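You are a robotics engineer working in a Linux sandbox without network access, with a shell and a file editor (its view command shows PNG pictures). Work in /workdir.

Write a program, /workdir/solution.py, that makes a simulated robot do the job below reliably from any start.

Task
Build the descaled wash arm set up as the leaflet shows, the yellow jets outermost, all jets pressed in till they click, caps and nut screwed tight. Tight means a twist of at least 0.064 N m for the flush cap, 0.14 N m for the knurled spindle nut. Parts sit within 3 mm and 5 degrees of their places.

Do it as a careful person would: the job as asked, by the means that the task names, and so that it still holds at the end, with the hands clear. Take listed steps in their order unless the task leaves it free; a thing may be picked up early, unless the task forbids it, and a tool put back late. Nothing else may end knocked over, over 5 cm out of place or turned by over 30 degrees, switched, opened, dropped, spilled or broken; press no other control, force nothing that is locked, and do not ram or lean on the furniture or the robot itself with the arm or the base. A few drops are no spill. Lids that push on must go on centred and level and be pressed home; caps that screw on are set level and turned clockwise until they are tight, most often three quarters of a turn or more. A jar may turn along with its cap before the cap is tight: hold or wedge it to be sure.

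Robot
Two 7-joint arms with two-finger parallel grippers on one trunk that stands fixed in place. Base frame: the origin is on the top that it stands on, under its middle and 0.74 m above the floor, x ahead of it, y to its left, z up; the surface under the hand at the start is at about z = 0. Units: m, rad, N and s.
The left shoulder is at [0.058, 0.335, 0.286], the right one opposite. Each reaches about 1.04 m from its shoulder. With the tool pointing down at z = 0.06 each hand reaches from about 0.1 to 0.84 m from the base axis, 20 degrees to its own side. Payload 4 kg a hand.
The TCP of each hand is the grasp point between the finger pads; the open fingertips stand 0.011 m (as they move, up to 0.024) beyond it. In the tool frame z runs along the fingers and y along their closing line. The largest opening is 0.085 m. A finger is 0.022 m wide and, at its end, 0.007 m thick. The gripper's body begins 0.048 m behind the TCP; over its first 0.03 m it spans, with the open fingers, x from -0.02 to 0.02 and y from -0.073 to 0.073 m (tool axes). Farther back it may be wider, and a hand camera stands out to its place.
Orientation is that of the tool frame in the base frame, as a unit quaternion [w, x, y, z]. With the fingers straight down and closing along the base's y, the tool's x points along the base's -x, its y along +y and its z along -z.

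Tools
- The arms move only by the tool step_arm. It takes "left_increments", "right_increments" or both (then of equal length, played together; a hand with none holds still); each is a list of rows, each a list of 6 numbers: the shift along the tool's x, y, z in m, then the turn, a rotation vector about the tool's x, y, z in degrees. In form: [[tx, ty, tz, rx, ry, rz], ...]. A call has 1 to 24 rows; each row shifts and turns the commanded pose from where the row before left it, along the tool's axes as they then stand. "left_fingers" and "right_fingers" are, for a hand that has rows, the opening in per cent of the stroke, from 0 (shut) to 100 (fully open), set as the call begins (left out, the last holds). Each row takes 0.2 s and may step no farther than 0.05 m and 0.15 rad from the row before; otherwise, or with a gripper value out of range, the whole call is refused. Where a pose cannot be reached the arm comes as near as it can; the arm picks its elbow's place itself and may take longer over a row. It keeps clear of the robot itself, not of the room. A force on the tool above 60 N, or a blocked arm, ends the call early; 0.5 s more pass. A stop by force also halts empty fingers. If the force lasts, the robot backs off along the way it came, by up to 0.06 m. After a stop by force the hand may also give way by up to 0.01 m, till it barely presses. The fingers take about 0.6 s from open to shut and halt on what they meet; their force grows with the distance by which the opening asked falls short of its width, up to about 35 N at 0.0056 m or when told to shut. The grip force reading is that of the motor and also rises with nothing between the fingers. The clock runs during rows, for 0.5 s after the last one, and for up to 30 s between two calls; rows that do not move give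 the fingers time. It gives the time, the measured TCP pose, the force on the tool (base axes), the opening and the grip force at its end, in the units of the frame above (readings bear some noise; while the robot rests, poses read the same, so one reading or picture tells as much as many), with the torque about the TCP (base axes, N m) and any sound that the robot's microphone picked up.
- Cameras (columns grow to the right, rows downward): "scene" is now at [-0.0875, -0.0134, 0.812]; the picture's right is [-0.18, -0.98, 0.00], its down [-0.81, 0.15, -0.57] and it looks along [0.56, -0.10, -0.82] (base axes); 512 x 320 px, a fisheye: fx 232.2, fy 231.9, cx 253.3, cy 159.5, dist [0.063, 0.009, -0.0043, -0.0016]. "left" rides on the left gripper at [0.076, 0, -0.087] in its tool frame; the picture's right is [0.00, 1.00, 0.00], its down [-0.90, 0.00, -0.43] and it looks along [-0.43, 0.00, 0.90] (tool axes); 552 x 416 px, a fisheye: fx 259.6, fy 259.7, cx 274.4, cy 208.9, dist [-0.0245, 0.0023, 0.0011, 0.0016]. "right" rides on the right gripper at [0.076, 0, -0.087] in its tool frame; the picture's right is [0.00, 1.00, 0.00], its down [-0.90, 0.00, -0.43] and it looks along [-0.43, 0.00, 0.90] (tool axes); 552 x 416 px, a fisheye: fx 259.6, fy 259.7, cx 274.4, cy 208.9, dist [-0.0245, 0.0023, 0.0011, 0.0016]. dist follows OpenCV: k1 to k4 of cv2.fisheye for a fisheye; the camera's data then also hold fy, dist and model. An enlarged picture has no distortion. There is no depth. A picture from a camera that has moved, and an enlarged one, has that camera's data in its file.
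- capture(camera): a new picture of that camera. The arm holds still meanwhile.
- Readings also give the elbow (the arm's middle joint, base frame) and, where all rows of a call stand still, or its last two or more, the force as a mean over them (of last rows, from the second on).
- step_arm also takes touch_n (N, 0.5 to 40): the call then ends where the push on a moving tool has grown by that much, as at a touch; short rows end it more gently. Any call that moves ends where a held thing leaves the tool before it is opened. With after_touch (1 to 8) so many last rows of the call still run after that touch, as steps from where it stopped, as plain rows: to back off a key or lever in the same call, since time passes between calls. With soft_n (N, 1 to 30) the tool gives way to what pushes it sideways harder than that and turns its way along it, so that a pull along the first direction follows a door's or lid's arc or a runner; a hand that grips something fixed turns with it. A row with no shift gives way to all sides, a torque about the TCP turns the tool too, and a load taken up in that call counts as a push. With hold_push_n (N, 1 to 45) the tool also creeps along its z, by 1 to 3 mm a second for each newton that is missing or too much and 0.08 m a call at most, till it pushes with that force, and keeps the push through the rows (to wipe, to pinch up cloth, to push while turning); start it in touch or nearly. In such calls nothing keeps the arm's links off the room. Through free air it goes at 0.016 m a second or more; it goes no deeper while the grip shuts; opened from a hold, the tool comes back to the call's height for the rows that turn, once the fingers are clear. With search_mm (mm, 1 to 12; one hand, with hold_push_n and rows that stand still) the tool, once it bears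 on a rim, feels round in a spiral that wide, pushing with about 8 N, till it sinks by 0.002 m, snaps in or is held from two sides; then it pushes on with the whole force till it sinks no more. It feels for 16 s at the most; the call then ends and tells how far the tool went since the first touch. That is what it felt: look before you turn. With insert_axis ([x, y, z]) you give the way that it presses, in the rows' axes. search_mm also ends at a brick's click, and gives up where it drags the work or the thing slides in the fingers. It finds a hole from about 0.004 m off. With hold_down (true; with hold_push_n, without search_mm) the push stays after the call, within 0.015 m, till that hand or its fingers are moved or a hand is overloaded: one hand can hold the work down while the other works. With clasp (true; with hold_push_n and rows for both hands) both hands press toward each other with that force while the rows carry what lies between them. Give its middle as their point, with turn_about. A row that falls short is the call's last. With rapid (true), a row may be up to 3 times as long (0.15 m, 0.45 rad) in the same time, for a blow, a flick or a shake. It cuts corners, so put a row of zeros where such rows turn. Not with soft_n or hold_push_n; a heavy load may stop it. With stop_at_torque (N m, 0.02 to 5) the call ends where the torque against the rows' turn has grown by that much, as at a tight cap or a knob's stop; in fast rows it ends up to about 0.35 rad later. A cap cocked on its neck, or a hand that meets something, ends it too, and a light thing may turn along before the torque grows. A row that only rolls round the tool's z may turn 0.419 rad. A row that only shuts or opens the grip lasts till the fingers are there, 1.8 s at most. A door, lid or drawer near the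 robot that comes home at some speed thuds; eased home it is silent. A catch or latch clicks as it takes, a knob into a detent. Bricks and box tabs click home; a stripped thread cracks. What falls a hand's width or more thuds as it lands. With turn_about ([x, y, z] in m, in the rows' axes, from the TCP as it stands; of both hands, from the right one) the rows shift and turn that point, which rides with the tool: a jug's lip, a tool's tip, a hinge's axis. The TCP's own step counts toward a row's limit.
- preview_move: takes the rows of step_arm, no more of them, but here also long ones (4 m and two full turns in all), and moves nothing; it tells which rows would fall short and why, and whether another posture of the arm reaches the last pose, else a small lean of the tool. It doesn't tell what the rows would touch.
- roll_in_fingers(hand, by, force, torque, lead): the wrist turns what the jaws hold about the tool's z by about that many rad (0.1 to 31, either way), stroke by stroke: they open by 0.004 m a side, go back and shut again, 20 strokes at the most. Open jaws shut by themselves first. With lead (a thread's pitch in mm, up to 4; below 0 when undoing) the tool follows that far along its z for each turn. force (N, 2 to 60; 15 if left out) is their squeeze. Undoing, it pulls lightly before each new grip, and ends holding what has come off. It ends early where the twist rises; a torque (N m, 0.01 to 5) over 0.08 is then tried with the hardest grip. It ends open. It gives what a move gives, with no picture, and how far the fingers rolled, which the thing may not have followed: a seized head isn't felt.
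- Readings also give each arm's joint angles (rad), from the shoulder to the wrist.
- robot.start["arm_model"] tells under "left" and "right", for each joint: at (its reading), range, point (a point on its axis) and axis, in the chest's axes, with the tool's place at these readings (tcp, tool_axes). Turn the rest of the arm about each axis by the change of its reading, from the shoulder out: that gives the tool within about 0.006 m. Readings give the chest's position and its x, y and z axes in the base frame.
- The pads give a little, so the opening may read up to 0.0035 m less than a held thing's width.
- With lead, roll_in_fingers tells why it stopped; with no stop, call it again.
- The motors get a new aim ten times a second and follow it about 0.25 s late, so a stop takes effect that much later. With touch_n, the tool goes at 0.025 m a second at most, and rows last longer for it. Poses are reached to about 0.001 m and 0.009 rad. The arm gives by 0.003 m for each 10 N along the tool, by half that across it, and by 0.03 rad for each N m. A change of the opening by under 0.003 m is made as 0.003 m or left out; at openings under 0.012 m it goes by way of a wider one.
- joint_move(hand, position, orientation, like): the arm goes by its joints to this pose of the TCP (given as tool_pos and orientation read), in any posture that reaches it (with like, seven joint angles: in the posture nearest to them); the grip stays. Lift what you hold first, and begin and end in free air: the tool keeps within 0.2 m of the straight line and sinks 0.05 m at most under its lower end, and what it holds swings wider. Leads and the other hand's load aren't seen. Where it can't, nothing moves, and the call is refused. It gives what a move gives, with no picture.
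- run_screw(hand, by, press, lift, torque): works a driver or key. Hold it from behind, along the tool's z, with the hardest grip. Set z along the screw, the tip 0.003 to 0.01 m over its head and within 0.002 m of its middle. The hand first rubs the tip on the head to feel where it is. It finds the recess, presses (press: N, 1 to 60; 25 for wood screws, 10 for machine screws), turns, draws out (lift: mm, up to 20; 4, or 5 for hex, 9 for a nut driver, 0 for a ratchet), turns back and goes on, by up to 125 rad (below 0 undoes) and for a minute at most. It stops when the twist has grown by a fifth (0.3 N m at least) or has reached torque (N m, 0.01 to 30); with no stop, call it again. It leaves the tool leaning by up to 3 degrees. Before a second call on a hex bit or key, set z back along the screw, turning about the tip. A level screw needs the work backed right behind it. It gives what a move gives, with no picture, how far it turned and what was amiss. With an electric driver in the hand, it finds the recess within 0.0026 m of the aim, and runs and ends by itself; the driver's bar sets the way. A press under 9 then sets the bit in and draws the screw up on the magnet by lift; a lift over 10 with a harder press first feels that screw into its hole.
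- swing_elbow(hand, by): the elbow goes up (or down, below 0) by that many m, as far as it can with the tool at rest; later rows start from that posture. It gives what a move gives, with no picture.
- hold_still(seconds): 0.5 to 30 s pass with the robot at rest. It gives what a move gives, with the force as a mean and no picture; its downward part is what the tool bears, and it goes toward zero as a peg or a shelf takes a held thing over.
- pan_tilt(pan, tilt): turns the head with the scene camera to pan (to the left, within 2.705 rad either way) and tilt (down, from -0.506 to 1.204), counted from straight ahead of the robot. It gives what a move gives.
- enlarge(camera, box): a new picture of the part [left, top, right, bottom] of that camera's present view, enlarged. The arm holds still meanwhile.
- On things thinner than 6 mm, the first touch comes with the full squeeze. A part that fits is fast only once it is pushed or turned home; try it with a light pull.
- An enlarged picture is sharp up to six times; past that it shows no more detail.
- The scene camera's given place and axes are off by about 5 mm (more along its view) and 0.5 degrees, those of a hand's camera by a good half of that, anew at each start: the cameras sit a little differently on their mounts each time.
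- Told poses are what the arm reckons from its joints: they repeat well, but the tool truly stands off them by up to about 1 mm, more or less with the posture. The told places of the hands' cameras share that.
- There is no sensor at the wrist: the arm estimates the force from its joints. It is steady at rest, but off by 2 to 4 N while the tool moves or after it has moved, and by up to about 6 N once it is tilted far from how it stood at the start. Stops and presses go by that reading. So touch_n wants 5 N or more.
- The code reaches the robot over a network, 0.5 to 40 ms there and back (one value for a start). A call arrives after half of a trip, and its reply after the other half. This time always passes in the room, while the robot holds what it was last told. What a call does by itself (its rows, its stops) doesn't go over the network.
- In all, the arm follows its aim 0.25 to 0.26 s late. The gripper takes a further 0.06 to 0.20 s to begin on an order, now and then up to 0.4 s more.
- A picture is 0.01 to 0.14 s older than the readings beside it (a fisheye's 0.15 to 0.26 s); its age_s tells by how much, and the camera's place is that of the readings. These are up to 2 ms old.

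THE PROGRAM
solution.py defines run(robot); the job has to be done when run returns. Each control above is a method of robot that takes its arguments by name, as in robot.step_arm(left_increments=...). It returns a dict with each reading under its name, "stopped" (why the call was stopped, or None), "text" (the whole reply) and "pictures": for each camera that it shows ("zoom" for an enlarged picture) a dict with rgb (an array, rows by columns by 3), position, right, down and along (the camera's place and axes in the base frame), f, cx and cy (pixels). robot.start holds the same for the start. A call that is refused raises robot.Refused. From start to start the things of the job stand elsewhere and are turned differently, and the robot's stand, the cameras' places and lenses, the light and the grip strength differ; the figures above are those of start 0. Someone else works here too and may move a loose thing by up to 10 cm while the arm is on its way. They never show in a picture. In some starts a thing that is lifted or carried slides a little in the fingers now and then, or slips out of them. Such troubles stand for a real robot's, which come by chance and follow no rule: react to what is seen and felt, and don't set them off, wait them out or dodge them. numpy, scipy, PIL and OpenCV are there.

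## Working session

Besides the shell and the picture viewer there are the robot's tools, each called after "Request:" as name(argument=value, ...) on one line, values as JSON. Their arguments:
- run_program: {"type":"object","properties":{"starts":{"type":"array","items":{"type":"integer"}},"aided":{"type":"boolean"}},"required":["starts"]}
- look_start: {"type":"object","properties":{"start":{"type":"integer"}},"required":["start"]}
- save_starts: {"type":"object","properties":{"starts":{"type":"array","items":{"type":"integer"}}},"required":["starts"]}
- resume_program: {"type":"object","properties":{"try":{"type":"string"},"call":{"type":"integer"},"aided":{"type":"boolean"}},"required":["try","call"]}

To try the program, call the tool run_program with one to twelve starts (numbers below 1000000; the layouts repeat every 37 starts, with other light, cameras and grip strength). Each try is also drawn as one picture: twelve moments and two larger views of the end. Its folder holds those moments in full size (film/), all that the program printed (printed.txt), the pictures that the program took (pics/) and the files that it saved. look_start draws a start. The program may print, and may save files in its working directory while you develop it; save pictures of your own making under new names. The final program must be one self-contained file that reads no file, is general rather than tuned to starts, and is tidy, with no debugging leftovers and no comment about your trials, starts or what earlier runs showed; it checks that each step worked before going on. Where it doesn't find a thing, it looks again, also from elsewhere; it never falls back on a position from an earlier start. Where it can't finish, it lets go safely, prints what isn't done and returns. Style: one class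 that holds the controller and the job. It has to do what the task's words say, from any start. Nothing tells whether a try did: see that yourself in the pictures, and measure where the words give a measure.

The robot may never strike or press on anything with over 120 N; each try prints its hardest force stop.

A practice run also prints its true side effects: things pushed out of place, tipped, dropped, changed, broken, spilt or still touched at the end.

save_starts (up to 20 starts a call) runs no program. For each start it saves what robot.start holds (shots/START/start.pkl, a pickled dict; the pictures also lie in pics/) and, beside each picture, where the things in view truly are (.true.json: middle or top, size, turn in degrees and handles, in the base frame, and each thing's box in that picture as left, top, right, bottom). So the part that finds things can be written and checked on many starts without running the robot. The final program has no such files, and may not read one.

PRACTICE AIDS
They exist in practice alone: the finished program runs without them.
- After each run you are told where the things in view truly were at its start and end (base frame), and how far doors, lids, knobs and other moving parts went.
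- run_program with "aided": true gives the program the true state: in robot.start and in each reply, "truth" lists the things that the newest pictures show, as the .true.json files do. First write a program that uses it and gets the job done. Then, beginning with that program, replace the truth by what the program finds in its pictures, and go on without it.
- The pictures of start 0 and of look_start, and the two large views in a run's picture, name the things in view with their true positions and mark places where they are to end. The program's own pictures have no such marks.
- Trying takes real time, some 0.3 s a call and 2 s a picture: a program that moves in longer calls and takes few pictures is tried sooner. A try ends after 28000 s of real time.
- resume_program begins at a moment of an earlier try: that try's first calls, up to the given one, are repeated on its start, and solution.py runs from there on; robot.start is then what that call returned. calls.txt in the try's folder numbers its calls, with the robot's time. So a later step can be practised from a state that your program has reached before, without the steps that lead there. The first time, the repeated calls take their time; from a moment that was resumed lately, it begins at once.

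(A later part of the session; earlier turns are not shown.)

Request:
run_program(starts=[39,42,43,45,46,48,49,50,51,56,59,60], aided=true)

```text
start 39: the program ran to its end; ended at 2634 s after 1410 calls; force stops 0; side effects: none; picture: runs/037_start39/film.png
truly, at the start (base frame, m): wide wash arm middle [0.388, -0.02, 0.029], turned -89.0 degrees; thin rinse arm middle [0.458, -0.018, 0.026], turned -89.0 degrees; thrust washer middle [0.129, 0.194, 0.004], turned -171.0 degrees; thrust washer middle [0.208, 0.092, 0.004], turned -104.0 degrees; hub bush middle [0.352, 0.34, 0.022], turned 28.0 degrees; hub bush middle [0.392, 0.447, 0.014], turned 132.0 degrees; hub spacer middle [0.143, 0.054, 0.012], turned 51.0 degrees; drive jet middle [0.166, -0.349, 0.01], turned -87.0 degrees; wash jet middle [0.249, -0.426, 0.01], turned -113.0 degrees; wash jet middle [0.415, -0.242, 0.009], turned 87.0 degrees; wash jet middle [0.163, -0.106, 0.01], turned -96.0 degrees; wash jet middle [0.281, -0.096, 0.02], turned -21.0 degrees; drive jet middle [0.327, -0.409, 0.009], turned -117.0 degrees; flush cap middle [0.102, -0.13, 0.009], turned -70.0 degrees; flush cap middle [0.315, -0.344, 0.017], turned 27.0 degrees; knurled spindle nut middle [0.494, 0.339, 0.015], turned -68.0 degrees
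truly, at the end (base frame, m): wide wash arm middle [0.26, -0.02, 0.053], turned -90.0 degrees; thin rinse arm middle [0.26, -0.02, 0.107], turned -90.0 degrees; thrust washer middle [0.26, -0.02, 0.132], turned -163.0 degrees; thrust washer middle [0.26, -0.02, 0.034], turned -134.0 degrees; hub bush middle [0.26, -0.02, 0.058], turned 74.0 degrees; hub bush middle [0.26, -0.02, 0.115], turned -160.0 degrees; hub spacer middle [0.261, -0.02, 0.083], turned 111.0 degrees; drive jet middle [0.26, -0.152, 0.072], turned -34.0 degrees; wash jet middle [0.26, -0.072, 0.072], turned -45.0 degrees; wash jet middle [0.26, 0.072, 0.072], turned -17.0 degrees; wash jet middle [0.26, 0.032, 0.072], turned 40.0 degrees; wash jet middle [0.26, -0.112, 0.072], turned 96.0 degrees; drive jet middle [0.26, 0.112, 0.072], turned -41.0 degrees; flush cap middle [0.261, 0.158, 0.067], turned 10.0 degrees; flush cap middle [0.259, -0.198, 0.067], turned 72.0 degrees; knurled spindle nut middle [0.26, -0.02, 0.148], turned -150.0 degrees
DONE

start 42: the program ran to its end; ended at 2622 s after 1360 calls; force stops 0; side effects: none; picture: runs/037_start42/film.png
truly, at the start (base frame, m): wide wash arm middle [0.368, -0.129, 0.029], turned -92.0 degrees; thin rinse arm middle [0.438, -0.131, 0.026], turned -92.0 degrees; thrust washer middle [0.524, 0.179, 0.004], turned -153.0 degrees; thrust washer middle [0.219, 0.076, 0.011], turned 72.0 degrees; hub bush middle [0.168, 0.208, 0.014], turned 142.0 degrees; hub bush middle [0.23, -0.041, 0.024], turned -123.0 degrees; hub spacer middle [0.153, 0.144, 0.012], turned -102.0 degrees; drive jet middle [0.29, -0.081, 0.02], turned 156.0 degrees; wash jet middle [0.176, -0.415, 0.01], turned -131.0 degrees; wash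 jet middle [0.187, -0.209, 0.01], turned 123.0 degrees; wash jet middle [0.183, -0.486, 0.01], turned 148.0 degrees; wash jet middle [0.268, -0.243, 0.02], turned -40.0 degrees; drive jet middle [0.156, -0.151, 0.01], turned -21.0 degrees; flush cap middle [0.424, -0.536, 0.009], turned -40.0 degrees; flush cap middle [0.331, -0.54, 0.009], turned 55.0 degrees; knurled spindle nut middle [0.117, -0.054, 0.011], turned 5.0 degrees
truly, at the end (base frame, m): wide wash arm middle [0.26, -0.12, 0.053], turned -90.0 degrees; thin rinse arm middle [0.26, -0.12, 0.107], turned -90.0 degrees; thrust washer middle [0.26, -0.12, 0.132], turned 128.0 degrees; thrust washer middle [0.26, -0.12, 0.034], turned -165.0 degrees; hub bush middle [0.26, -0.12, 0.115], turned 112.0 degrees; hub bush middle [0.26, -0.12, 0.058], turned -76.0 degrees; hub spacer middle [0.26, -0.12, 0.083], turned 1.0 degrees; drive jet middle [0.26, -0.252, 0.072], turned 24.0 degrees; wash jet middle [0.26, -0.212, 0.072], turned -45.0 degrees; wash jet middle [0.26, -0.172, 0.072], turned -180.0 degrees; wash jet middle [0.261, -0.028, 0.072], turned 45.0 degrees; wash jet middle [0.26, -0.068, 0.072], turned -9.0 degrees; drive jet middle [0.261, 0.012, 0.072], turned -10.0 degrees; flush cap middle [0.261, 0.058, 0.067], turned 121.0 degrees; flush cap middle [0.26, -0.298, 0.067], turned 130.0 degrees; knurled spindle nut middle [0.26, -0.12, 0.148], turned 65.0 degrees
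DONE

start 43: the program ran to its end; ended at 2617 s after 1352 calls; force stops 0; side effects: none; picture: runs/037_start43/film.png
truly, at the start (base frame, m): wide wash arm middle [0.351, 0.071, 0.029], turned -90.0 degrees; thin rinse arm middle [0.421, 0.07, 0.026], turned -90.0 degrees; thrust washer middle [0.482, 0.333, 0.008], turned -122.0 degrees; thrust washer middle [0.557, 0.474, 0.004], turned 145.0 degrees; hub bush middle [0.13, 0.394, 0.014], turned -62.0 degrees; hub bush middle [0.37, 0.338, 0.022], turned -129.0 degrees; hub spacer middle [0.24, 0.19, 0.022], turned -12.0 degrees; drive jet middle [0.195, 0.04, 0.01], turned 179.0 degrees; wash jet middle [0.402, -0.305, 0.017], turned -46.0 degrees; wash jet middle [0.237, -0.178, 0.01], turned 46.0 degrees; wash jet middle [0.2, -0.334, 0.01], turned 100.0 degrees; wash jet middle [0.247, -0.307, 0.018], turned 158.0 degrees; drive jet middle [0.481, -0.046, 0.01], turned 2.0 degrees; flush cap middle [0.283, -0.045, 0.019], turned -102.0 degrees; flush cap middle [0.079, -0.16, 0.009], turned 27.0 degrees; knurled spindle nut middle [0.106, 0.234, 0.011], turned 109.0 degrees
truly, at the end (base frame, m): wide wash arm middle [0.26, 0.08, 0.053], turned -90.0 degrees; thin rinse arm middle [0.26, 0.08, 0.107], turned -90.0 degrees; thrust washer middle [0.26, 0.08, 0.034], turned 122.0 degrees; thrust washer middle [0.259, 0.08, 0.132], turned 53.0 degrees; hub bush middle [0.26, 0.081, 0.115], turned -17.0 degrees; hub bush middle [0.26, 0.08, 0.058], turned -72.0 degrees; hub spacer middle [0.26, 0.08, 0.083], turned 7.0 degrees; drive jet middle [0.26, -0.052, 0.072], turned -31.0 degrees; wash jet middle [0.26, -0.012, 0.072], turned -86.0 degrees; wash jet middle [0.26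, 0.028, 0.072], turned -30.0 degrees; wash jet middle [0.26, 0.172, 0.072], turned -105.0 degrees; wash jet middle [0.26, 0.132, 0.072], turned 136.0 degrees; drive jet middle [0.261, 0.212, 0.072], turned -38.0 degrees; flush cap middle [0.261, 0.258, 0.067], turned -25.0 degrees; flush cap middle [0.259, -0.098, 0.067], turned 45.0 degrees; knurled spindle nut middle [0.26, 0.08, 0.148], turned 66.0 degrees
DONE

start 45: the program ran to its end; ended at 2444 s after 1280 calls; force stops 0; side effects: none; picture: runs/037_start45/film.png
truly, at the start (base frame, m): wide wash arm middle [0.381, 0.041, 0.029], turned -93.0 degrees; thin rinse arm middle [0.45, 0.037, 0.026], turned -93.0 degrees; thrust washer middle [0.477, 0.283, 0.009], turned -133.0 degrees; thrust washer middle [0.269, 0.085, 0.014], turned -17.0 degrees; hub bush middle [0.531, 0.361, 0.014], turned 140.0 degrees; hub bush middle [0.265, 0.451, 0.014], turned 135.0 degrees; hub spacer middle [0.279, 0.221, 0.022], turned -50.0 degrees; drive jet middle [0.48, -0.244, 0.01], turned -179.0 degrees; wash jet middle [0.507, -0.258, 0.01], turned 141.0 degrees; wash jet middle [0.2, -0.251, 0.018], turned -142.0 degrees; wash jet middle [0.284, -0.215, 0.018], turned -132.0 degrees; wash jet middle [0.358, -0.286, 0.018], turned -167.0 degrees; drive jet middle [0.334, -0.39, 0.01], turned -115.0 degrees; flush cap middle [0.209, -0.322, 0.013], turned 15.0 degrees; flush cap middle [0.289, -0.049, 0.019], turned -127.0 degrees; knurled spindle nut middle [0.365, 0.478, 0.011], turned 24.0 degrees
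truly, at the end (base frame, m): wide wash arm middle [0.26, 0.03, 0.053], turned -90.0 degrees; thin rinse arm middle [0.261, 0.029, 0.107], turned -90.0 degrees; thrust washer middle [0.26, 0.031, 0.132], turned 166.0 degrees; thrust washer middle [0.26, 0.03, 0.034], turned -10.0 degrees; hub bush middle [0.26, 0.03, 0.115], turned 79.0 degrees; hub bush middle [0.26, 0.03, 0.058], turned -165.0 degrees; hub spacer middle [0.26, 0.03, 0.083], turned -50.0 degrees; drive jet middle [0.26, -0.102, 0.072], turned 21.0 degrees; wash jet middle [0.26, 0.082, 0.072], turned -15.0 degrees; wash jet middle [0.26, 0.122, 0.072], turned -163.0 degrees; wash jet middle [0.26, -0.062, 0.072], turned -14.0 degrees; wash jet middle [0.26, -0.022, 0.072], turned -45.0 degrees; drive jet middle [0.26, 0.162, 0.072], turned 15.0 degrees; flush cap middle [0.261, 0.208, 0.067], turned -58.0 degrees; flush cap middle [0.26, -0.148, 0.067], turned -118.0 degrees; knurled spindle nut middle [0.26, 0.03, 0.148], turned -21.0 degrees
DONE

start 46: the program ran to its end; ended at 2448 s after 1295 calls; force stops 0; side effects: none; picture: runs/037_start46/film.png
truly, at the start (base frame, m): wide wash arm middle [0.362, -0.009, 0.029], turned -91.0 degrees; thin rinse arm middle [0.432, -0.01, 0.026], turned -91.0 degrees; thrust washer middle [0.339, 0.4, 0.004], turned 85.0 degrees; thrust washer middle [0.47, 0.409, 0.004], turned -26.0 degrees; hub bush middle [0.509, 0.276, 0.014], turned -73.0 degrees; hub bush middle [0.244, 0.156, 0.024], turned 33.0 degrees; hub spacer middle [0.162, 0.244, 0.016], turned 95.0 degrees; drive jet middle [0.156, -0.258, 0.01], turned 116.0 degrees; wash jet middle [0.242, -0.078, 0.02], turned 60.0 degrees; wash jet middle [0.374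, -0.412, 0.01], turned 122.0 degrees; wash jet middle [0.186, -0.308, 0.01], turned -83.0 degrees; wash jet middle [0.472, -0.119, 0.01], turned -175.0 degrees; drive jet middle [0.523, -0.37, 0.01], turned 171.0 degrees; flush cap middle [0.306, -0.164, 0.014], turned 15.0 degrees; flush cap middle [0.434, -0.421, 0.009], turned -15.0 degrees; knurled spindle nut middle [0.22, 0.326, 0.019], turned -57.0 degrees
truly, at the end (base frame, m): wide wash arm middle [0.26, -0.021, 0.053], turned -90.0 degrees; thin rinse arm middle [0.261, -0.019, 0.107], turned -90.0 degrees; thrust washer middle [0.26, -0.02, 0.034], turned -91.0 degrees; thrust washer middle [0.26, -0.02, 0.132], turned -140.0 degrees; hub bush middle [0.26, -0.02, 0.115], turned 120.0 degrees; hub bush middle [0.26, -0.02, 0.058], turned 60.0 degrees; hub spacer middle [0.261, -0.02, 0.083], turned 99.0 degrees; drive jet middle [0.26, -0.153, 0.072], turned -18.0 degrees; wash jet middle [0.26, -0.073, 0.072], turned 166.0 degrees; wash jet middle [0.261, 0.071, 0.072], turned 15.0 degrees; wash jet middle [0.26, -0.113, 0.072], turned -30.0 degrees; wash jet middle [0.26, 0.031, 0.072], turned 29.0 degrees; drive jet middle [0.261, 0.111, 0.072], turned 15.0 degrees; flush cap middle [0.259, -0.199, 0.067], turned -136.0 degrees; flush cap middle [0.261, 0.157, 0.067], turned 109.0 degrees; knurled spindle nut middle [0.26, -0.02, 0.148], turned 4.0 degrees
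DONE

start 48: the program ran to its end; ended at 1961 s after 1085 calls; force stops 0; side effects: none; picture: runs/037_start48/film.png
truly, at the start (base frame, m): wide wash arm middle [0.379, -0.116, 0.029], turned -89.0 degrees; thin rinse arm middle [0.47, -0.097, 0.026], turned 91.0 degrees; thrust washer middle [0.205, 0.198, 0.012], turned 68.0 degrees; thrust washer middle [0.249, 0.336, 0.004], turned -30.0 degrees; hub bush middle [0.268, -0.154, 0.024], turned -116.0 degrees; hub bush middle [0.273, 0.199, 0.022], turned 150.0 degrees; hub spacer middle [0.402, 0.313, 0.012], turned -96.0 degrees; drive jet middle [0.174, -0.439, 0.01], turned -26.0 degrees; wash jet middle [0.285, -0.294, 0.02], turned -25.0 degrees; wash jet middle [0.516, -0.41, 0.01], turned 28.0 degrees; wash jet middle [0.429, -0.456, 0.018], turned -173.0 degrees; wash jet middle [0.33, -0.523, 0.01], turned -128.0 degrees; drive jet middle [0.161, -0.12, 0.01], turned -160.0 degrees; flush cap middle [0.215, -0.208, 0.015], turned -77.0 degrees; flush cap middle [0.437, -0.379, 0.017], turned 157.0 degrees; knurled spindle nut middle [0.212, 0.133, 0.019], turned 36.0 degrees
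truly, at the end (base frame, m): wide wash arm middle [0.26, -0.12, 0.053], turned -90.0 degrees; thin rinse arm middle [0.26, -0.12, 0.107], turned 90.0 degrees; thrust washer middle [0.26, -0.12, 0.034], turned 45.0 degrees; thrust washer middle [0.249, 0.336, 0.004], turned -30.0 degrees; hub bush middle [0.26, -0.12, 0.058], turned -25.0 degrees; hub bush middle [0.26, -0.12, 0.115], turned 135.0 degrees; hub spacer middle [0.26, -0.12, 0.083], turned 145.0 degrees; drive jet middle [0.261, 0.012, 0.072], turned 15.0 degrees; wash jet middle [0.261, -0.028, 0.072], turned -27.0 degrees; wash jet middle [0.26, -0.068, 0.072], turned -15.0 degrees; wash jet middle [0.26, -0.172, 0.072], turned -45.0 degrees; wash jet middle [0.26, -0.212, 0.072], turned -60.0 degrees; drive jet middle [0.26, -0.252, 0.072], turned 15.0 degrees; flush cap middle [0.26, -0.298, 0.067], turned -27.0 degrees; flush cap middle [0.261, 0.058, 0.067], turned -90.0 degrees; knurled spindle nut middle [0.212, 0.133, 0.019], turned 36.0 degrees
FAILED 14

start 49: the program ran to its end; ended at 2313 s after 1216 calls; force stops 0; side effects: none; picture: runs/037_start49/film.png
truly, at the start (base frame, m): wide wash arm middle [0.358, 0.48, 0.029], turned -90.0 degrees; thin rinse arm middle [0.428, 0.48, 0.026], turned -90.0 degrees; thrust washer middle [0.397, 0.721, 0.012], turned -99.0 degrees; thrust washer middle [0.019, 0.637, 0.004], turned 172.0 degrees; hub bush middle [0.047, 0.567, 0.014], turned -167.0 degrees; hub bush middle [0.317, 0.906, 0.014], turned 50.0 degrees; hub spacer middle [0.233, 0.737, 0.02], turned -27.0 degrees; drive jet middle [0.166, 0.357, 0.01], turned -74.0 degrees; wash jet middle [0.167, 0.121, 0.01], turned 58.0 degrees; wash jet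 middle [0.514, 0.203, 0.01], turned 30.0 degrees; wash jet middle [0.349, 0.213, 0.01], turned 5.0 degrees; wash jet middle [0.275, 0.22, 0.009], turned 132.0 degrees; drive jet middle [0.345, 0.08, 0.018], turned 93.0 degrees; flush cap middle [0.209, 0.238, 0.009], turned -178.0 degrees; flush cap middle [0.306, 0.06, 0.017], turned -125.0 degrees; knurled spindle nut middle [0.469, 0.737, 0.019], turned -30.0 degrees
truly, at the end (base frame, m): wide wash arm middle [0.26, 0.48, 0.053], turned -90.0 degrees; thin rinse arm middle [0.26, 0.48, 0.107], turned -90.0 degrees; thrust washer middle [0.26, 0.48, 0.034], turned -133.0 degrees; thrust washer middle [0.26, 0.481, 0.132], turned 87.0 degrees; hub bush middle [0.26, 0.48, 0.058], turned -173.0 degrees; hub bush middle [0.26, 0.48, 0.115], turned 17.0 degrees; hub spacer middle [0.26, 0.48, 0.083], turned -102.0 degrees; drive jet middle [0.26, 0.612, 0.072], turned -10.0 degrees; wash jet middle [0.26, 0.532, 0.072], turned 32.0 degrees; wash jet middle [0.26, 0.572, 0.072], turned 42.0 degrees; wash jet middle [0.26, 0.388, 0.072], turned -51.0 degrees; wash jet middle [0.26, 0.428, 0.072], turned 145.0 degrees; drive jet middle [0.26, 0.348, 0.072], turned -15.0 degrees; flush cap middle [0.26, 0.302, 0.067], turned -137.0 degrees; flush cap middle [0.26, 0.658, 0.067], turned 35.0 degrees; knurled spindle nut middle [0.26, 0.48, 0.148], turned -31.0 degrees
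DONE

start 50: the program ran to its end; ended at 2694 s after 1370 calls; force stops 0; side effects: none; picture: runs/037_start50/film.png
truly, at the start (base frame, m): wide wash arm middle [0.322, 0.039, 0.029], turned -88.0 degrees; thin rinse arm middle [0.392, 0.041, 0.026], turned -88.0 degrees; thrust washer middle [0.13, 0.17, 0.004], turned 72.0 degrees; thrust washer middle [0.108, 0.054, 0.004], turned 21.0 degrees; hub bush middle [0.18, 0.456, 0.014], turned 125.0 degrees; hub bush middle [0.504, 0.339, 0.014], turned -143.0 degrees; hub spacer middle [0.25, 0.298, 0.02], turned 176.0 degrees; drive jet middle [0.102, -0.225, 0.01], turned -157.0 degrees; wash jet middle [0.165, -0.14, 0.01], turned -179.0 degrees; wash jet middle [0.199, -0.094, 0.02], turned 30.0 degrees; wash jet middle [0.188, -0.361, 0.01], turned -75.0 degrees; wash jet middle [0.254, -0.351, 0.01], turned 45.0 degrees; drive jet middle [0.447, -0.24, 0.01], turned -77.0 degrees; flush cap middle [0.256, -0.155, 0.014], turned 157.0 degrees; flush cap middle [0.373, -0.42, 0.009], turned -167.0 degrees; knurled spindle nut middle [0.057, 0.14, 0.011], turned 72.0 degrees
truly, at the end (base frame, m): wide wash arm middle [0.21, 0.031, 0.053], turned -90.0 degrees; thin rinse arm middle [0.21, 0.031, 0.107], turned -91.0 degrees; thrust washer middle [0.21, 0.03, 0.132], turned 57.0 degrees; thrust washer middle [0.21, 0.03, 0.034], turned -25.0 degrees; hub bush middle [0.21, 0.03, 0.115], turned 120.0 degrees; hub bush middle [0.21, 0.03, 0.058], turned 156.0 degrees; hub spacer middle [0.21, 0.031, 0.083], turned -143.0 degrees; drive jet middle [0.211, 0.163, 0.072], turned -86.0 degrees; wash jet middle [0.21, -0.021, 0.072], turned -54.0 degrees; wash jet middle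 [0.21, 0.083, 0.072], turned 39.0 degrees; wash jet middle [0.21, -0.061, 0.072], turned -42.0 degrees; wash jet middle [0.21, 0.123, 0.072], turned 31.0 degrees; drive jet middle [0.209, -0.101, 0.072], turned -20.0 degrees; flush cap middle [0.209, -0.147, 0.067], turned -172.0 degrees; flush cap middle [0.211, 0.209, 0.067], turned 17.0 degrees; knurled spindle nut middle [0.21, 0.03, 0.148], turned 43.0 degrees
DONE

start 51: the program ran to its end; ended at 2447 s after 1322 calls; force stops 0; side effects: none; picture: runs/037_start51/film.png
truly, at the start (base frame, m): wide wash arm middle [0.522, 0.298, 0.029], turned -135.0 degrees; thin rinse arm middle [0.571, 0.249, 0.026], turned -135.0 degrees; thrust washer middle [0.788, 0.611, 0.004], turned -68.0 degrees; thrust washer middle [0.611, 0.599, 0.012], turned 162.0 degrees; hub bush middle [0.41, 0.448, 0.014], turned -37.0 degrees; hub bush middle [0.636, 0.717, 0.014], turned -163.0 degrees; hub spacer middle [0.722, 0.313, 0.012], turned 45.0 degrees; drive jet middle [0.398, 0.383, 0.01], turned -4.0 degrees; wash jet middle [0.572, 0.181, 0.01], turned 87.0 degrees; wash jet middle [0.187, 0.19, 0.01], turned -45.0 degrees; wash jet middle [0.456, 0.041, 0.01], turned 16.0 degrees; wash jet middle [0.36, 0.035, 0.018], turned 159.0 degrees; drive jet middle [0.279, 0.293, 0.01], turned 2.0 degrees; flush cap middle [0.2, 0.017, 0.009], turned 174.0 degrees; flush cap middle [0.327, 0.242, 0.019], turned -143.0 degrees; knurled spindle nut middle [0.675, 0.505, 0.019], turned 30.0 degrees
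truly, at the end (base frame, m): wide wash arm middle [0.453, 0.367, 0.053], turned 45.0 degrees; thin rinse arm middle [0.453, 0.368, 0.107], turned -135.0 degrees; thrust washer middle [0.453, 0.367, 0.132], turned 162.0 degrees; thrust washer middle [0.453, 0.368, 0.034], turned -174.0 degrees; hub bush middle [0.453, 0.368, 0.058], turned -35.0 degrees; hub bush middle [0.453, 0.368, 0.115], turned 167.0 degrees; hub spacer middle [0.453, 0.367, 0.083], turned 1.0 degrees; drive jet middle [0.546, 0.46, 0.072], turned 114.0 degrees; wash jet middle [0.416, 0.331, 0.072], turned -75.0 degrees; wash jet middle [0.387, 0.303, 0.072], turned -145.0 degrees; wash jet middle [0.489, 0.404, 0.072], turned 106.0 degrees; wash jet middle [0.518, 0.432, 0.072], turned -30.0 degrees; drive jet middle [0.359, 0.274, 0.072], turned -70.0 degrees; flush cap middle [0.579, 0.493, 0.067], turned -28.0 degrees; flush cap middle [0.326, 0.242, 0.067], turned -66.0 degrees; knurled spindle nut middle [0.453, 0.368, 0.148], turned 16.0 degrees
DONE

start 56: the program ran to its end; ended at 2443 s after 1279 calls; force stops 0; side effects: none; picture: runs/037_start56/film.png
truly, at the start (base frame, m): wide wash arm middle [0.371, -0.134, 0.029], turned -99.0 degrees; thin rinse arm middle [0.44, -0.145, 0.026], turned -99.0 degrees; thrust washer middle [0.343, 0.34, 0.004], turned -34.0 degrees; thrust washer middle [0.366, 0.164, 0.012], turned -162.0 degrees; hub bush middle [0.524, 0.184, 0.014], turned 142.0 degrees; hub bush middle [0.127, 0.091, 0.014], turned -159.0 degrees; hub spacer middle [0.46, 0.092, 0.02], turned -176.0 degrees; drive jet middle [0.534, -0.361, 0.01], turned 80.0 degrees; wash jet middle [0.51, -0.499, 0.01], turned 170.0 degrees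; wash jet middle [0.454, -0.466, 0.018], turned 63.0 degrees; wash jet middle [0.515, -0.39, 0.01], turned -164.0 degrees; wash jet middle [0.243, -0.24, 0.02], turned -20.0 degrees; drive jet middle [0.378, -0.502, 0.01], turned 40.0 degrees; flush cap middle [0.092, -0.151, 0.009], turned -61.0 degrees; flush cap middle [0.212, -0.473, 0.014], turned 36.0 degrees; knurled spindle nut middle [0.312, 0.264, 0.011], turned 115.0 degrees
truly, at the end (base frame, m): wide wash arm middle [0.26, -0.12, 0.053], turned -90.0 degrees; thin rinse arm middle [0.261, -0.12, 0.107], turned -91.0 degrees; thrust washer middle [0.26, -0.12, 0.132], turned -133.0 degrees; thrust washer middle [0.26, -0.12, 0.034], turned 119.0 degrees; hub bush middle [0.26, -0.12, 0.115], turned 78.0 degrees; hub bush middle [0.26, -0.12, 0.058], turned -99.0 degrees; hub spacer middle [0.26, -0.12, 0.083], turned 139.0 degrees; drive jet middle [0.261, 0.012, 0.072], turned -65.0 degrees; wash jet middle [0.26, -0.212, 0.072], turned -30.0 degrees; wash jet middle [0.26, -0.068, 0.072], turned 0.0 degrees; wash jet middle [0.26, -0.028, 0.072], turned -153.0 degrees; wash jet middle [0.26, -0.172, 0.072], turned -64.0 degrees; drive jet middle [0.26, -0.252, 0.072], turned 0.0 degrees; flush cap middle [0.259, -0.298, 0.067], turned -60.0 degrees; flush cap middle [0.261, 0.058, 0.067], turned -100.0 degrees; knurled spindle nut middle [0.26, -0.12, 0.148], turned 86.0 degrees
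DONE

start 59: the program ran to its end; ended at 2882 s after 1440 calls; force stops 0; side effects: none; picture: runs/037_start59/film.png
truly, at the start (base frame, m): wide wash arm middle [0.327, -0.031, 0.029], turned -89.0 degrees; thin rinse arm middle [0.416, -0.003, 0.026], turned 89.0 degrees; thrust washer middle [0.201, 0.218, 0.012], turned 153.0 degrees; thrust washer middle [0.435, 0.379, 0.004], turned -143.0 degrees; hub bush middle [0.028, 0.141, 0.014], turned -143.0 degrees; hub bush middle [0.215, 0.326, 0.022], turned 176.0 degrees; hub spacer middle [0.314, 0.209, 0.017], turned -138.0 degrees; drive jet middle [0.184, -0.4, 0.01], turned 105.0 degrees; wash jet middle [0.131, -0.109, 0.01], turned -105.0 degrees; wash jet middle [0.216, 0.055, 0.02], turned 120.0 degrees; wash jet middle [0.372, -0.427, 0.01], turned -23.0 degrees; wash jet middle [0.442, -0.395, 0.013], turned -42.0 degrees; drive jet middle [0.185, -0.206, 0.02], turned -17.0 degrees; flush cap middle [0.117, -0.204, 0.009], turned -114.0 degrees; flush cap middle [0.285, -0.475, 0.009], turned -100.0 degrees; knurled spindle nut middle [0.022, 0.228, 0.011], turned 29.0 degrees
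truly, at the end (base frame, m): wide wash arm middle [0.21, -0.02, 0.053], turned -90.0 degrees; thin rinse arm middle [0.209, -0.02, 0.107], turned 90.0 degrees; thrust washer middle [0.21, -0.02, 0.034], turned 150.0 degrees; thrust washer middle [0.21, -0.02, 0.132], turned -40.0 degrees; hub bush middle [0.21, -0.02, 0.058], turned -119.0 degrees; hub bush middle [0.21, -0.02, 0.115], turned -108.0 degrees; hub spacer middle [0.21, -0.02, 0.083], turned -149.0 degrees; drive jet middle [0.211, 0.112, 0.072], turned 15.0 degrees; wash jet middle [0.21, 0.032, 0.072], turned 25.0 degrees; wash jet middle [0.21, -0.112, 0.072], turned 13.0 degrees; wash jet middle [0.21, -0.072, 0.072], turned -3.0 degrees; wash jet middle [0.21, 0.072, 0.072], turned 175.0 degrees; drive jet middle [0.209, -0.152, 0.072], turned -39.0 degrees; flush cap middle [0.209, -0.198, 0.067], turned -112.0 degrees; flush cap middle [0.211, 0.158, 0.067], turned -80.0 degrees; knurled spindle nut middle [0.21, -0.02, 0.148], turned -7.0 degrees
DONE

start 60: the program ran to its end; ended at 2363 s after 1272 calls; force stops 0; side effects: none; picture: runs/037_start60/film.png
truly, at the start (base frame, m): wide wash arm middle [0.155, 0.008, 0.015], turned -81.0 degrees; thin rinse arm middle [0.358, -0.06, 0.025], turned -57.0 degrees; thrust washer middle [0.241, 0.044, 0.014], turned 176.0 degrees; thrust washer middle [0.259, 0.381, 0.004], turned -58.0 degrees; hub bush middle [0.374, 0.236, 0.022], turned -64.0 degrees; hub bush middle [0.524, 0.363, 0.014], turned 79.0 degrees; hub spacer middle [0.57, 0.305, 0.012], turned -109.0 degrees; drive jet middle [0.525, -0.282, 0.01], turned 38.0 degrees; wash jet middle [0.334, -0.448, 0.01], turned 26.0 degrees; wash jet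 middle [0.27, -0.314, 0.018], turned -88.0 degrees; wash jet middle [0.176, -0.256, 0.01], turned -121.0 degrees; wash jet middle [0.228, -0.427, 0.01], turned -53.0 degrees; drive jet middle [0.477, -0.417, 0.01], turned 112.0 degrees; flush cap middle [0.464, -0.364, 0.017], turned 25.0 degrees; flush cap middle [0.394, -0.414, 0.009], turned -100.0 degrees; knurled spindle nut middle [0.351, 0.162, 0.011], turned 117.0 degrees
truly, at the end (base frame, m): wide wash arm middle [0.26, -0.019, 0.053], turned -90.0 degrees; thin rinse arm middle [0.26, -0.021, 0.107], turned -91.0 degrees; thrust washer middle [0.26, -0.02, 0.034], turned 161.0 degrees; thrust washer middle [0.26, -0.02, 0.132], turned -175.0 degrees; hub bush middle [0.26, -0.02, 0.058], turned -140.0 degrees; hub bush middle [0.26, -0.02, 0.115], turned -11.0 degrees; hub spacer middle [0.26, -0.02, 0.083], turned 177.0 degrees; drive jet middle [0.261, 0.113, 0.072], turned 5.0 degrees; wash jet middle [0.26, 0.033, 0.072], turned 0.0 degrees; wash jet middle [0.26, 0.073, 0.072], turned -8.0 degrees; wash jet middle [0.26, -0.111, 0.072], turned -6.0 degrees; wash jet middle [0.26, -0.071, 0.072], turned -46.0 degrees; drive jet middle [0.259, -0.151, 0.072], turned -30.0 degrees; flush cap middle [0.261, 0.159, 0.067], turned 101.0 degrees; flush cap middle [0.259, -0.197, 0.067], turned -24.0 degrees; knurled spindle nut middle [0.26, -0.02, 0.148], turned 72.0 degrees
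DONE
```

```bash
cd /workdir; grep -E "TROUBLE|REFUSED|LEG|SINK|aside done False|DONE|FAILED|JOINT STOP|STEP STOP" runs/037_start*/log.txt | sed 's/runs.037_//; s/.log.txt//' | cut -c1-200; echo; tail -40 runs/037_start48/log.txt | cut -c1-220
```

```text
start39:[336 652] JOINT STOP stopped (left hand): the held thing left the tool; the commanded pose is now the measured one
start39:[336 652] LEG left [0.853, 0.517, 0.429, 2.194, 0.482, 0.817, -2.407] [0.893, 0.242, 0.438, 2.037, 0.479, 1.219, -2.265] now [0.892, 0.258, 0.44, 2.051, 0.48, 1.185, -2.274] other [0.838, -0.3
start39:[351] TROUBLE fitting the bush: the bush slipped out of the fingers
start39:[395 751] STEP STOP step_arm stopped in row 4 (right hand): it sank and bears again, or is held from two sides; the commanded pose is now the measured one
start39:[460 846] JOINT STOP stopped (left hand): the held thing left the tool; the commanded pose is now the measured one
start39:[460 846] LEG left [0.407, 0.906, -0.045, 1.056, -0.464, 1.813, 0.887] [0.562, 0.947, -0.32, 1.082, -0.421, 1.823, 2.335] now [0.433, 0.89, -0.037, 1.075, -0.457, 1.792, 0.967] other [0.846, -
start39:[475] TROUBLE fitting the red jet: the red jet slipped out of the fingers
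start39:[478 888] LEG left [0.447, 0.962, -1.695, 1.452, 0.279, 1.454, 2.599] [0.161, 1.134, -2.652, 1.575, -0.041, 1.757, 2.884] now [-0.375, 0.78, -2.178, 1.567, 2.73, -1.972, 0.506] other [0.846, -
start39:[671] TROUBLE fitting the red jet: the left hand falls short
start39:[962 1627] JOINT STOP stopped (left hand): the arm was blocked (forearm on something outside); the commanded pose is now the measured one
start39:[962 1627] LEG left [-0.106, 0.986, -1.787, 1.922, -0.005, 1.349, -0.188] [-0.277, 1.439, -2.749, 2.157, -0.214, 1.331, 0.212] now [-0.546, 1.126, -2.21, 2.079, -0.318, 1.529, 0.532] other [-0
start39:[1146] TROUBLE fitting the thin arm: the thin arm does not sit right
start39:[1217] TROUBLE fitting the bush: the bush slipped out of the fingers
start39:[1406] TROUBLE The wash arm set is built.
start39:[1410 2634] DONE cpu 127
start42:[813 1408] LEG left [1.703, 0.651, -1.887, 1.716, 0.049, 1.262, 1.0] [1.16, 1.336, -2.878, 2.125, 0.147, 0.932, 1.492] now [-0.005, 0.703, -2.246, 2.11, -0.852, 1.751, 2.985] other [0.614, -0.
start42:[1356] TROUBLE The wash arm set is built.
start42:[1360 2622] DONE cpu 120
start43:[464] TROUBLE fitting the bush: the bush is not where it was
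start43:[1100] TROUBLE fitting the thin arm: the thin arm does not sit right
start43:[1349] TROUBLE The wash arm set is built.
start43:[1352 2617] DONE cpu 136
start45:[586] TROUBLE fitting the red jet: the red jet may have moved
start45:[709] TROUBLE fitting the red jet: the red jet is not where it was
start45:[1275] TROUBLE The wash arm set is built.
start45:[1280 2444] DONE cpu 133
start46:[240] TROUBLE fitting the washer: the washer is not where it was
start46:[1059 1893] REFUSED joint_move it found no way there; nothing moved
start46:[1078 1922] JOINT STOP stopped (left hand): the held thing left the tool; the commanded pose is now the measured one
start46:[1078 1922] LEG left [-0.213, 0.45, -0.494, 1.585, 0.23, 1.159, -0.33] [0.337, 0.51, -1.055, 1.736, 0.477, 1.179, -0.479] now [0.182, 0.489, -0.885, 1.689, 0.407, 1.178, -0.436] other [0.855, 
start46:[1093] TROUBLE fitting the bush: the bush slipped out of the fingers
start46:[1292] TROUBLE The wash arm set is built.
start46:[1295 2448] DONE cpu 119
start48:[1082 1948] aside done False
start48:[1082] TROUBLE fitting the washer: no washer is found that a hand can take
start48:[1082 1948] aside done False
start48:[1082] TROUBLE fitting the washer: no washer is found that a hand can take
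start48:[1082 1948] aside done False
start48:[1082] TROUBLE fitting the washer: no washer is found that a hand can take
start48:[1082 1948] aside done False
start48:[1082] TROUBLE fitting the washer: no washer is found that a hand can take
start48:[1082 1948] aside done False
start48:[1082] TROUBLE fitting the washer: no washer is found that a hand can take
start48:[1082 1948] aside done False
start48:[1082] TROUBLE fitting the washer: no washer is found that a hand can take
start48:[1082 1948] aside done False
start48:[1082] TROUBLE fitting the washer: no washer is found that a hand can take
start48:[1082 1948] aside done False
start48:[1082] TROUBLE fitting the washer: no washer is found that a hand can take
start48:[1082 1948] aside done False
start48:[1082] TROUBLE fitting the washer: no washer is found that a hand can take
start48:[1082 1948] aside done False
start48:[1082] TROUBLE fitting the washer: no washer is found that a hand can take
start48:[1082] TROUBLE Not done: fitting the washer does not work. Still to be fitted: washer, nut.
start48:[1085 1960] FAILED 14 cpu 94
start49:[408 770] SINK short 5.3 stopped in row 9 (left hand): the force on the tool changed by as much as was asked; the commanded pose now lies on the row's line, as far along as the tool got [-0.4 
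start49:[417] TROUBLE fitting the red jet: the fingers met something beside the red jet
start49:[1213] TROUBLE The wash arm set is built.
start49:[1216 2313] DONE cpu 99
start50:[421 805] JOINT STOP stopped (left hand): the held thing left the tool; the commanded pose is now the measured one
start50:[421 805] LEG left [0.489, 0.354, 1.133, 2.103, 0.066, 1.368, -2.466] [1.108, 0.437, 0.784, 1.886, 0.14, 1.41, -2.443] now [0.628, 0.38, 1.047, 2.049, 0.084, 1.381, -2.466] other [0.853, -0.31
start50:[437] TROUBLE fitting the bush: the bush slipped out of the fingers
start50:[831] TROUBLE fitting the yellow jet: the left arm finds no way
start50:[855 1486] LEG left [1.887, -0.218, -0.607, 1.826, -0.524, 1.396, -1.513] [2.3, -0.764, 0.557, 1.584, -0.192, 1.251, -1.628] now [1.7, -0.52, 0.642, 1.588, -0.728, 1.51, -1.114] other [-1.466,
start50:[875] TROUBLE fitting the yellow jet: the left arm finds no way
start50:[1142 2145] JOINT STOP stopped (left hand): the held thing left the tool; the commanded pose is now the measured one
start50:[1142 2145] LEG left [0.469, 0.635, -0.45, 1.733, 0.363, 0.866, 0.449] [0.416, 0.481, -0.528, 1.553, 0.267, 1.188, 0.535] now [0.431, 0.506, -0.504, 1.59, 0.279, 1.122, 0.525] other [0.843, -0
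start50:[1160] TROUBLE fitting the thin arm: the thin arm slipped out of the fingers
start50:[1367] TROUBLE The wash arm set is built.
start50:[1370 2694] DONE cpu 132
start51:[310] TROUBLE fitting the wide arm: the right hand falls short
start51:[628] TROUBLE fitting the red jet: the red jet is not where it was
start51:[1182] TROUBLE fitting the bush: the bush does not sit right
start51:[1319] TROUBLE The wash arm set is built.
start51:[1322 2447] DONE cpu 135
start56:[187 401] REFUSED joint_move it found no way there; nothing moved
start56:[189 404] REFUSED joint_move it found no way there; nothing moved
start56:[190 404] REFUSED joint_move it found no way there; nothing moved
start56:[190 404] LEG right [1.536, 0.855, 0.304, 1.234, 0.204, 0.785, -0.836] [1.524, 0.898, 0.31, 1.116, 0.149, 0.907, -0.398] now [1.536, 0.855, 0.304, 1.234, 0.204, 0.785, -0.836] other [1.175, 0.
start56:[190 404] LEG right [1.536, 0.855, 0.304, 1.234, 0.204, 0.785, -0.836] [1.512, 0.94, 0.316, 0.998, 0.094, 1.03, 0.04] now [1.536, 0.855, 0.304, 1.234, 0.204, 0.785, -0.836] other [1.175, 0.003
start56:[190 404] LEG right [1.59, 0.773, 0.347, 1.485, 0.26, 0.52, -1.67] [1.512, 0.94, 0.316, 0.998, 0.094, 1.03, 0.04] now [1.536, 0.855, 0.304, 1.234, 0.204, 0.785, -0.836] other [1.175, 0.003, -2
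start56:[191 404] REFUSED joint_move it found no way there; nothing moved
start56:[192 404] REFUSED joint_move it found no way there; nothing moved
start56:[194 406] REFUSED joint_move it found no way there; nothing moved
start56:[194 406] LEG right [1.511, 0.876, 0.269, 1.168, 0.211, 0.857, -0.639] [1.524, 0.898, 0.31, 1.116, 0.149, 0.907, -0.398] now [1.511, 0.876, 0.269, 1.168, 0.211, 0.857, -0.639] other [1.175, 0.
start56:[194 406] LEG right [1.536, 0.855, 0.304, 1.234, 0.204, 0.785, -0.836] [1.524, 0.898, 0.31, 1.116, 0.149, 0.907, -0.398] now [1.511, 0.876, 0.269, 1.168, 0.211, 0.857, -0.639] other [1.175, 0.
start56:[194 406] LEG right [1.536, 0.855, 0.304, 1.234, 0.204, 0.785, -0.836] [1.512, 0.94, 0.316, 0.998, 0.094, 1.03, 0.04] now [1.511, 0.876, 0.269, 1.168, 0.211, 0.857, -0.639] other [1.175, 0.003
start56:[196 407] REFUSED joint_move it found no way there; nothing moved
start56:[197 407] REFUSED joint_move it found no way there; nothing moved
start56:[198 407] REFUSED joint_move it found no way there; nothing moved
start56:[198 407] LEG right [1.504, 0.82, 0.26, 1.107, 0.209, 0.965, -0.604] [1.506, 0.85, 0.274, 1.08, 0.18, 0.981, -0.443] now [1.504, 0.82, 0.26, 1.107, 0.209, 0.965, -0.604] other [1.175, 0.003, -
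start56:[198 407] LEG right [1.504, 0.82, 0.26, 1.107, 0.209, 0.965, -0.604] [1.508, 0.88, 0.288, 1.052, 0.151, 0.997, -0.282] now [1.504, 0.82, 0.26, 1.107, 0.209, 0.965, -0.604] other [1.175, 0.003,
start56:[198 407] LEG right [1.504, 0.82, 0.26, 1.107, 0.209, 0.965, -0.604] [1.512, 0.94, 0.316, 0.998, 0.094, 1.03, 0.04] now [1.504, 0.82, 0.26, 1.107, 0.209, 0.965, -0.604] other [1.175, 0.003, -2
start56:[200 409] REFUSED joint_move it found no way there; nothing moved
start56:[202 411] REFUSED joint_move it found no way there; nothing moved
start56:[204 413] REFUSED joint_move it found no way there; nothing moved
start56:[204 413] LEG right [1.468, 0.897, 0.325, 1.056, 0.14, 1.037, -0.007] [1.512, 0.94, 0.316, 0.998, 0.094, 1.03, 0.04] now [1.468, 0.897, 0.325, 1.056, 0.14, 1.037, -0.007] other [1.175, 0.003, 
start56:[204 413] LEG right [1.442, 0.866, 0.374, 1.101, 0.15, 1.054, -0.033] [1.512, 0.94, 0.316, 0.998, 0.094, 1.03, 0.04] now [1.468, 0.897, 0.325, 1.056, 0.14, 1.037, -0.007] other [1.175, 0.003, 
start56:[204 413] LEG right [1.389, 0.799, 0.469, 1.196, 0.164, 1.087, -0.084] [1.512, 0.94, 0.316, 0.998, 0.094, 1.03, 0.04] now [1.468, 0.897, 0.325, 1.056, 0.14, 1.037, -0.007] other [1.175, 0.003,
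start56:[206 415] REFUSED joint_move it found no way there; nothing moved
start56:[208 416] REFUSED joint_move it found no way there; nothing moved
start56:[209 416] REFUSED joint_move it found no way there; nothing moved
start56:[209 416] LEG right [1.477, 0.895, 0.295, 0.984, 0.141, 1.096, 0.017] [1.494, 0.918, 0.305, 0.991, 0.117, 1.063, 0.028] now [1.477, 0.895, 0.295, 0.984, 0.141, 1.096, 0.017] other [1.175, 0.00
start56:[209 416] LEG right [1.477, 0.895, 0.295, 0.984, 0.141, 1.096, 0.017] [1.512, 0.94, 0.316, 0.998, 0.094, 1.03, 0.04] now [1.477, 0.895, 0.295, 0.984, 0.141, 1.096, 0.017] other [1.175, 0.003, 
start56:[209 416] LEG right [1.457, 0.853, 0.318, 0.977, 0.145, 1.154, 0.023] [1.512, 0.94, 0.316, 0.998, 0.094, 1.03, 0.04] now [1.477, 0.895, 0.295, 0.984, 0.141, 1.096, 0.017] other [1.175, 0.003, 
start56:[846 1413] LEG left [0.841, 0.068, -2.468, 1.035, -0.01, -0.613, -1.88] [0.816, 0.659, -2.486, 0.693, -0.546, 0.398, -1.997] now [0.476, 0.325, -1.44, 0.677, -2.007, 0.89, -1.813] other [-1.76
start56:[1177 2075] STEP STOP step_arm stopped in row 4 (left hand): it sank and bears again, or is held from two sides; the commanded pose is now the measured one
start56:[1192 2108] REFUSED joint_move it found no way there; nothing moved
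start56:[1193 2108] REFUSED joint_move it found no way there; nothing moved
start56:[1197 2115] LEG left [0.428, 1.45, -1.557, 1.831, -1.11, 1.312, -0.581] [0.667, 1.007, -2.239, 1.825, -0.294, 1.209, -0.981] now [0.394, 0.702, -1.991, 1.822, -0.658, 1.464, -0.529] other [0.5
start56:[1198 2118] LEG left [0.394, 0.702, -1.991, 1.822, -0.658, 1.464, -0.529] [0.163, 1.152, -2.415, 1.386, -0.508, 1.194, -1.21] now [-0.206, 0.639, -1.676, 1.375, -1.346, 1.862, -0.768] other [0
start56:[1203 2126] REFUSED joint_move it found no way there; nothing moved
start56:[1205 2127] REFUSED joint_move it found no way there; nothing moved
start56:[1276] TROUBLE The wash arm set is built.
start56:[1279 2443] DONE cpu 103
start59:[25 59] LEG left [0.056, 0.553, -1.927, 1.112, -1.079, 0.501, 0.164] [0.708, 0.87, -2.328, 0.809, -0.904, 0.615, 0.087] now [0.52, 0.518, -1.36, 0.801, -1.993, 1.112, 0.129] other [-1.503, 0.3
start59:[27 67] LEG left [-0.632, -0.26, -0.503, 0.915, -1.335, 1.014, -0.023] [-1.326, -0.662, -0.102, 0.963, -1.09, 1.015, -0.092] now [-0.892, -0.59, -0.374, 0.956, -0.3, 0.789, -0.431] other [-1.5
start59:[142 300] LEG right [-1.176, -0.007, -2.3, 1.337, -0.654, 1.634, 1.485] [-0.808, 0.974, -2.362, 1.265, -0.287, 1.589, 0.755] now [-1.168, 0.508, -1.665, 1.258, -0.983, 2.053, 1.332] other [0.9
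start59:[524] TROUBLE fitting the red jet: the red jet is not where it was
start59:[626 1166] LEG left [-2.395, 0.192, 0.852, 0.614, 1.522, 0.534, 2.442] [-2.055, -0.579, -0.269, 0.796, 1.171, 0.413, 2.761] now [-1.759, -0.508, -0.51, 0.791, 1.696, 0.642, 2.695] other [-1.75
start59:[1072 1935] REFUSED joint_move it found no way there; nothing moved
start59:[1283 2345] JOINT STOP stopped (left hand): the held thing left the tool; the commanded pose is now the measured one
start59:[1283 2345] LEG left [-0.531, 0.447, -0.586, 1.969, 0.384, 0.827, -1.939] [0.403, 0.507, -1.095, 1.832, 0.502, 1.115, -2.464] now [-0.351, 0.449, -0.67, 1.944, 0.389, 0.871, -2.021] other [-2.
start59:[1299] TROUBLE fitting the washer: the washer slipped out of the fingers
start59:[1435] TROUBLE The wash arm set is built.
start59:[1440 2882] DONE cpu 145
start60:[1111] TROUBLE fitting the bush: the bush is not fast
start60:[1135] TROUBLE fitting the bush: the bush is not fast
start60:[1269] TROUBLE The wash arm set is built.
start60:[1272 2363] DONE cpu 104

[1082 1948] aside done False
[1082] TROUBLE fitting the washer: no washer is found that a hand can take
[1082 1948] === STEP washer (0.0 0.0 128.0|0.00 0.00 1.00 y0.00) cpu 92
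[1082 1948] ASIDE washer (-10.0 455.5 -1.6|-0.01 -0.02 1.00 y51.55)
[1082 1948] aside done False
[1082] TROUBLE fitting the washer: no washer is found that a hand can take
[1082 1948] === STEP washer (0.0 0.0 128.0|0.00 0.00 1.00 y0.00) cpu 92
[1082 1948] ASIDE washer (-10.0 455.5 -1.6|-0.01 -0.02 1.00 y51.55)
[1082 1948] aside done False
[1082] TROUBLE fitting the washer: no washer is found that a hand can take
[1082 1948] === STEP washer (0.0 0.0 128.0|0.00 0.00 1.00 y0.00) cpu 92
[1082 1948] ASIDE washer (-10.0 455.5 -1.6|-0.01 -0.02 1.00 y51.55)
[1082 1948] aside done False
[1082] TROUBLE fitting the washer: no washer is found that a hand can take
[1082 1948] === STEP washer (0.0 0.0 128.0|0.00 0.00 1.00 y0.00) cpu 92
[1082 1948] ASIDE washer (-10.0 455.5 -1.6|-0.01 -0.02 1.00 y51.55)
[1082 1948] aside done False
[1082] TROUBLE fitting the washer: no washer is found that a hand can take
[1082 1948] === STEP washer (0.0 0.0 128.0|0.00 0.00 1.00 y0.00) cpu 93
[1082 1948] ASIDE washer (-10.0 455.5 -1.6|-0.01 -0.02 1.00 y51.55)
[1082 1948] aside done False
[1082] TROUBLE fitting the washer: no washer is found that a hand can take
[1082 1948] === STEP washer (0.0 0.0 128.0|0.00 0.00 1.00 y0.00) cpu 93
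[1082 1948] ASIDE washer (-10.0 455.5 -1.6|-0.01 -0.02 1.00 y51.55)
[1082 1948] aside done False
[1082] TROUBLE fitting the washer: no washer is found that a hand can take
[1082 1948] === STEP washer (0.0 0.0 128.0|0.00 0.00 1.00 y0.00) cpu 93
[1082 1948] ASIDE washer (-10.0 455.5 -1.6|-0.01 -0.02 1.00 y51.55)
[1082 1948] aside done False
[1082] TROUBLE fitting the washer: no washer is found that a hand can take
[1082 1948] === STEP washer (0.0 0.0 128.0|0.00 0.00 1.00 y0.00) cpu 94
[1082 1948] ASIDE washer (-10.0 455.5 -1.6|-0.01 -0.02 1.00 y51.55)
[1082 1948] aside done False
[1082] TROUBLE fitting the washer: no washer is found that a hand can take
[1082 1948] === STEP washer (0.0 0.0 128.0|0.00 0.00 1.00 y0.00) cpu 94
[1082 1948] ASIDE washer (-10.0 455.5 -1.6|-0.01 -0.02 1.00 y51.55)
[1082 1948] aside done False
[1082] TROUBLE fitting the washer: no washer is found that a hand can take
[1082] TROUBLE Not done: fitting the washer does not work. Still to be fitted: washer, nut.
[1085 1960] FAILED 14 cpu 94
```

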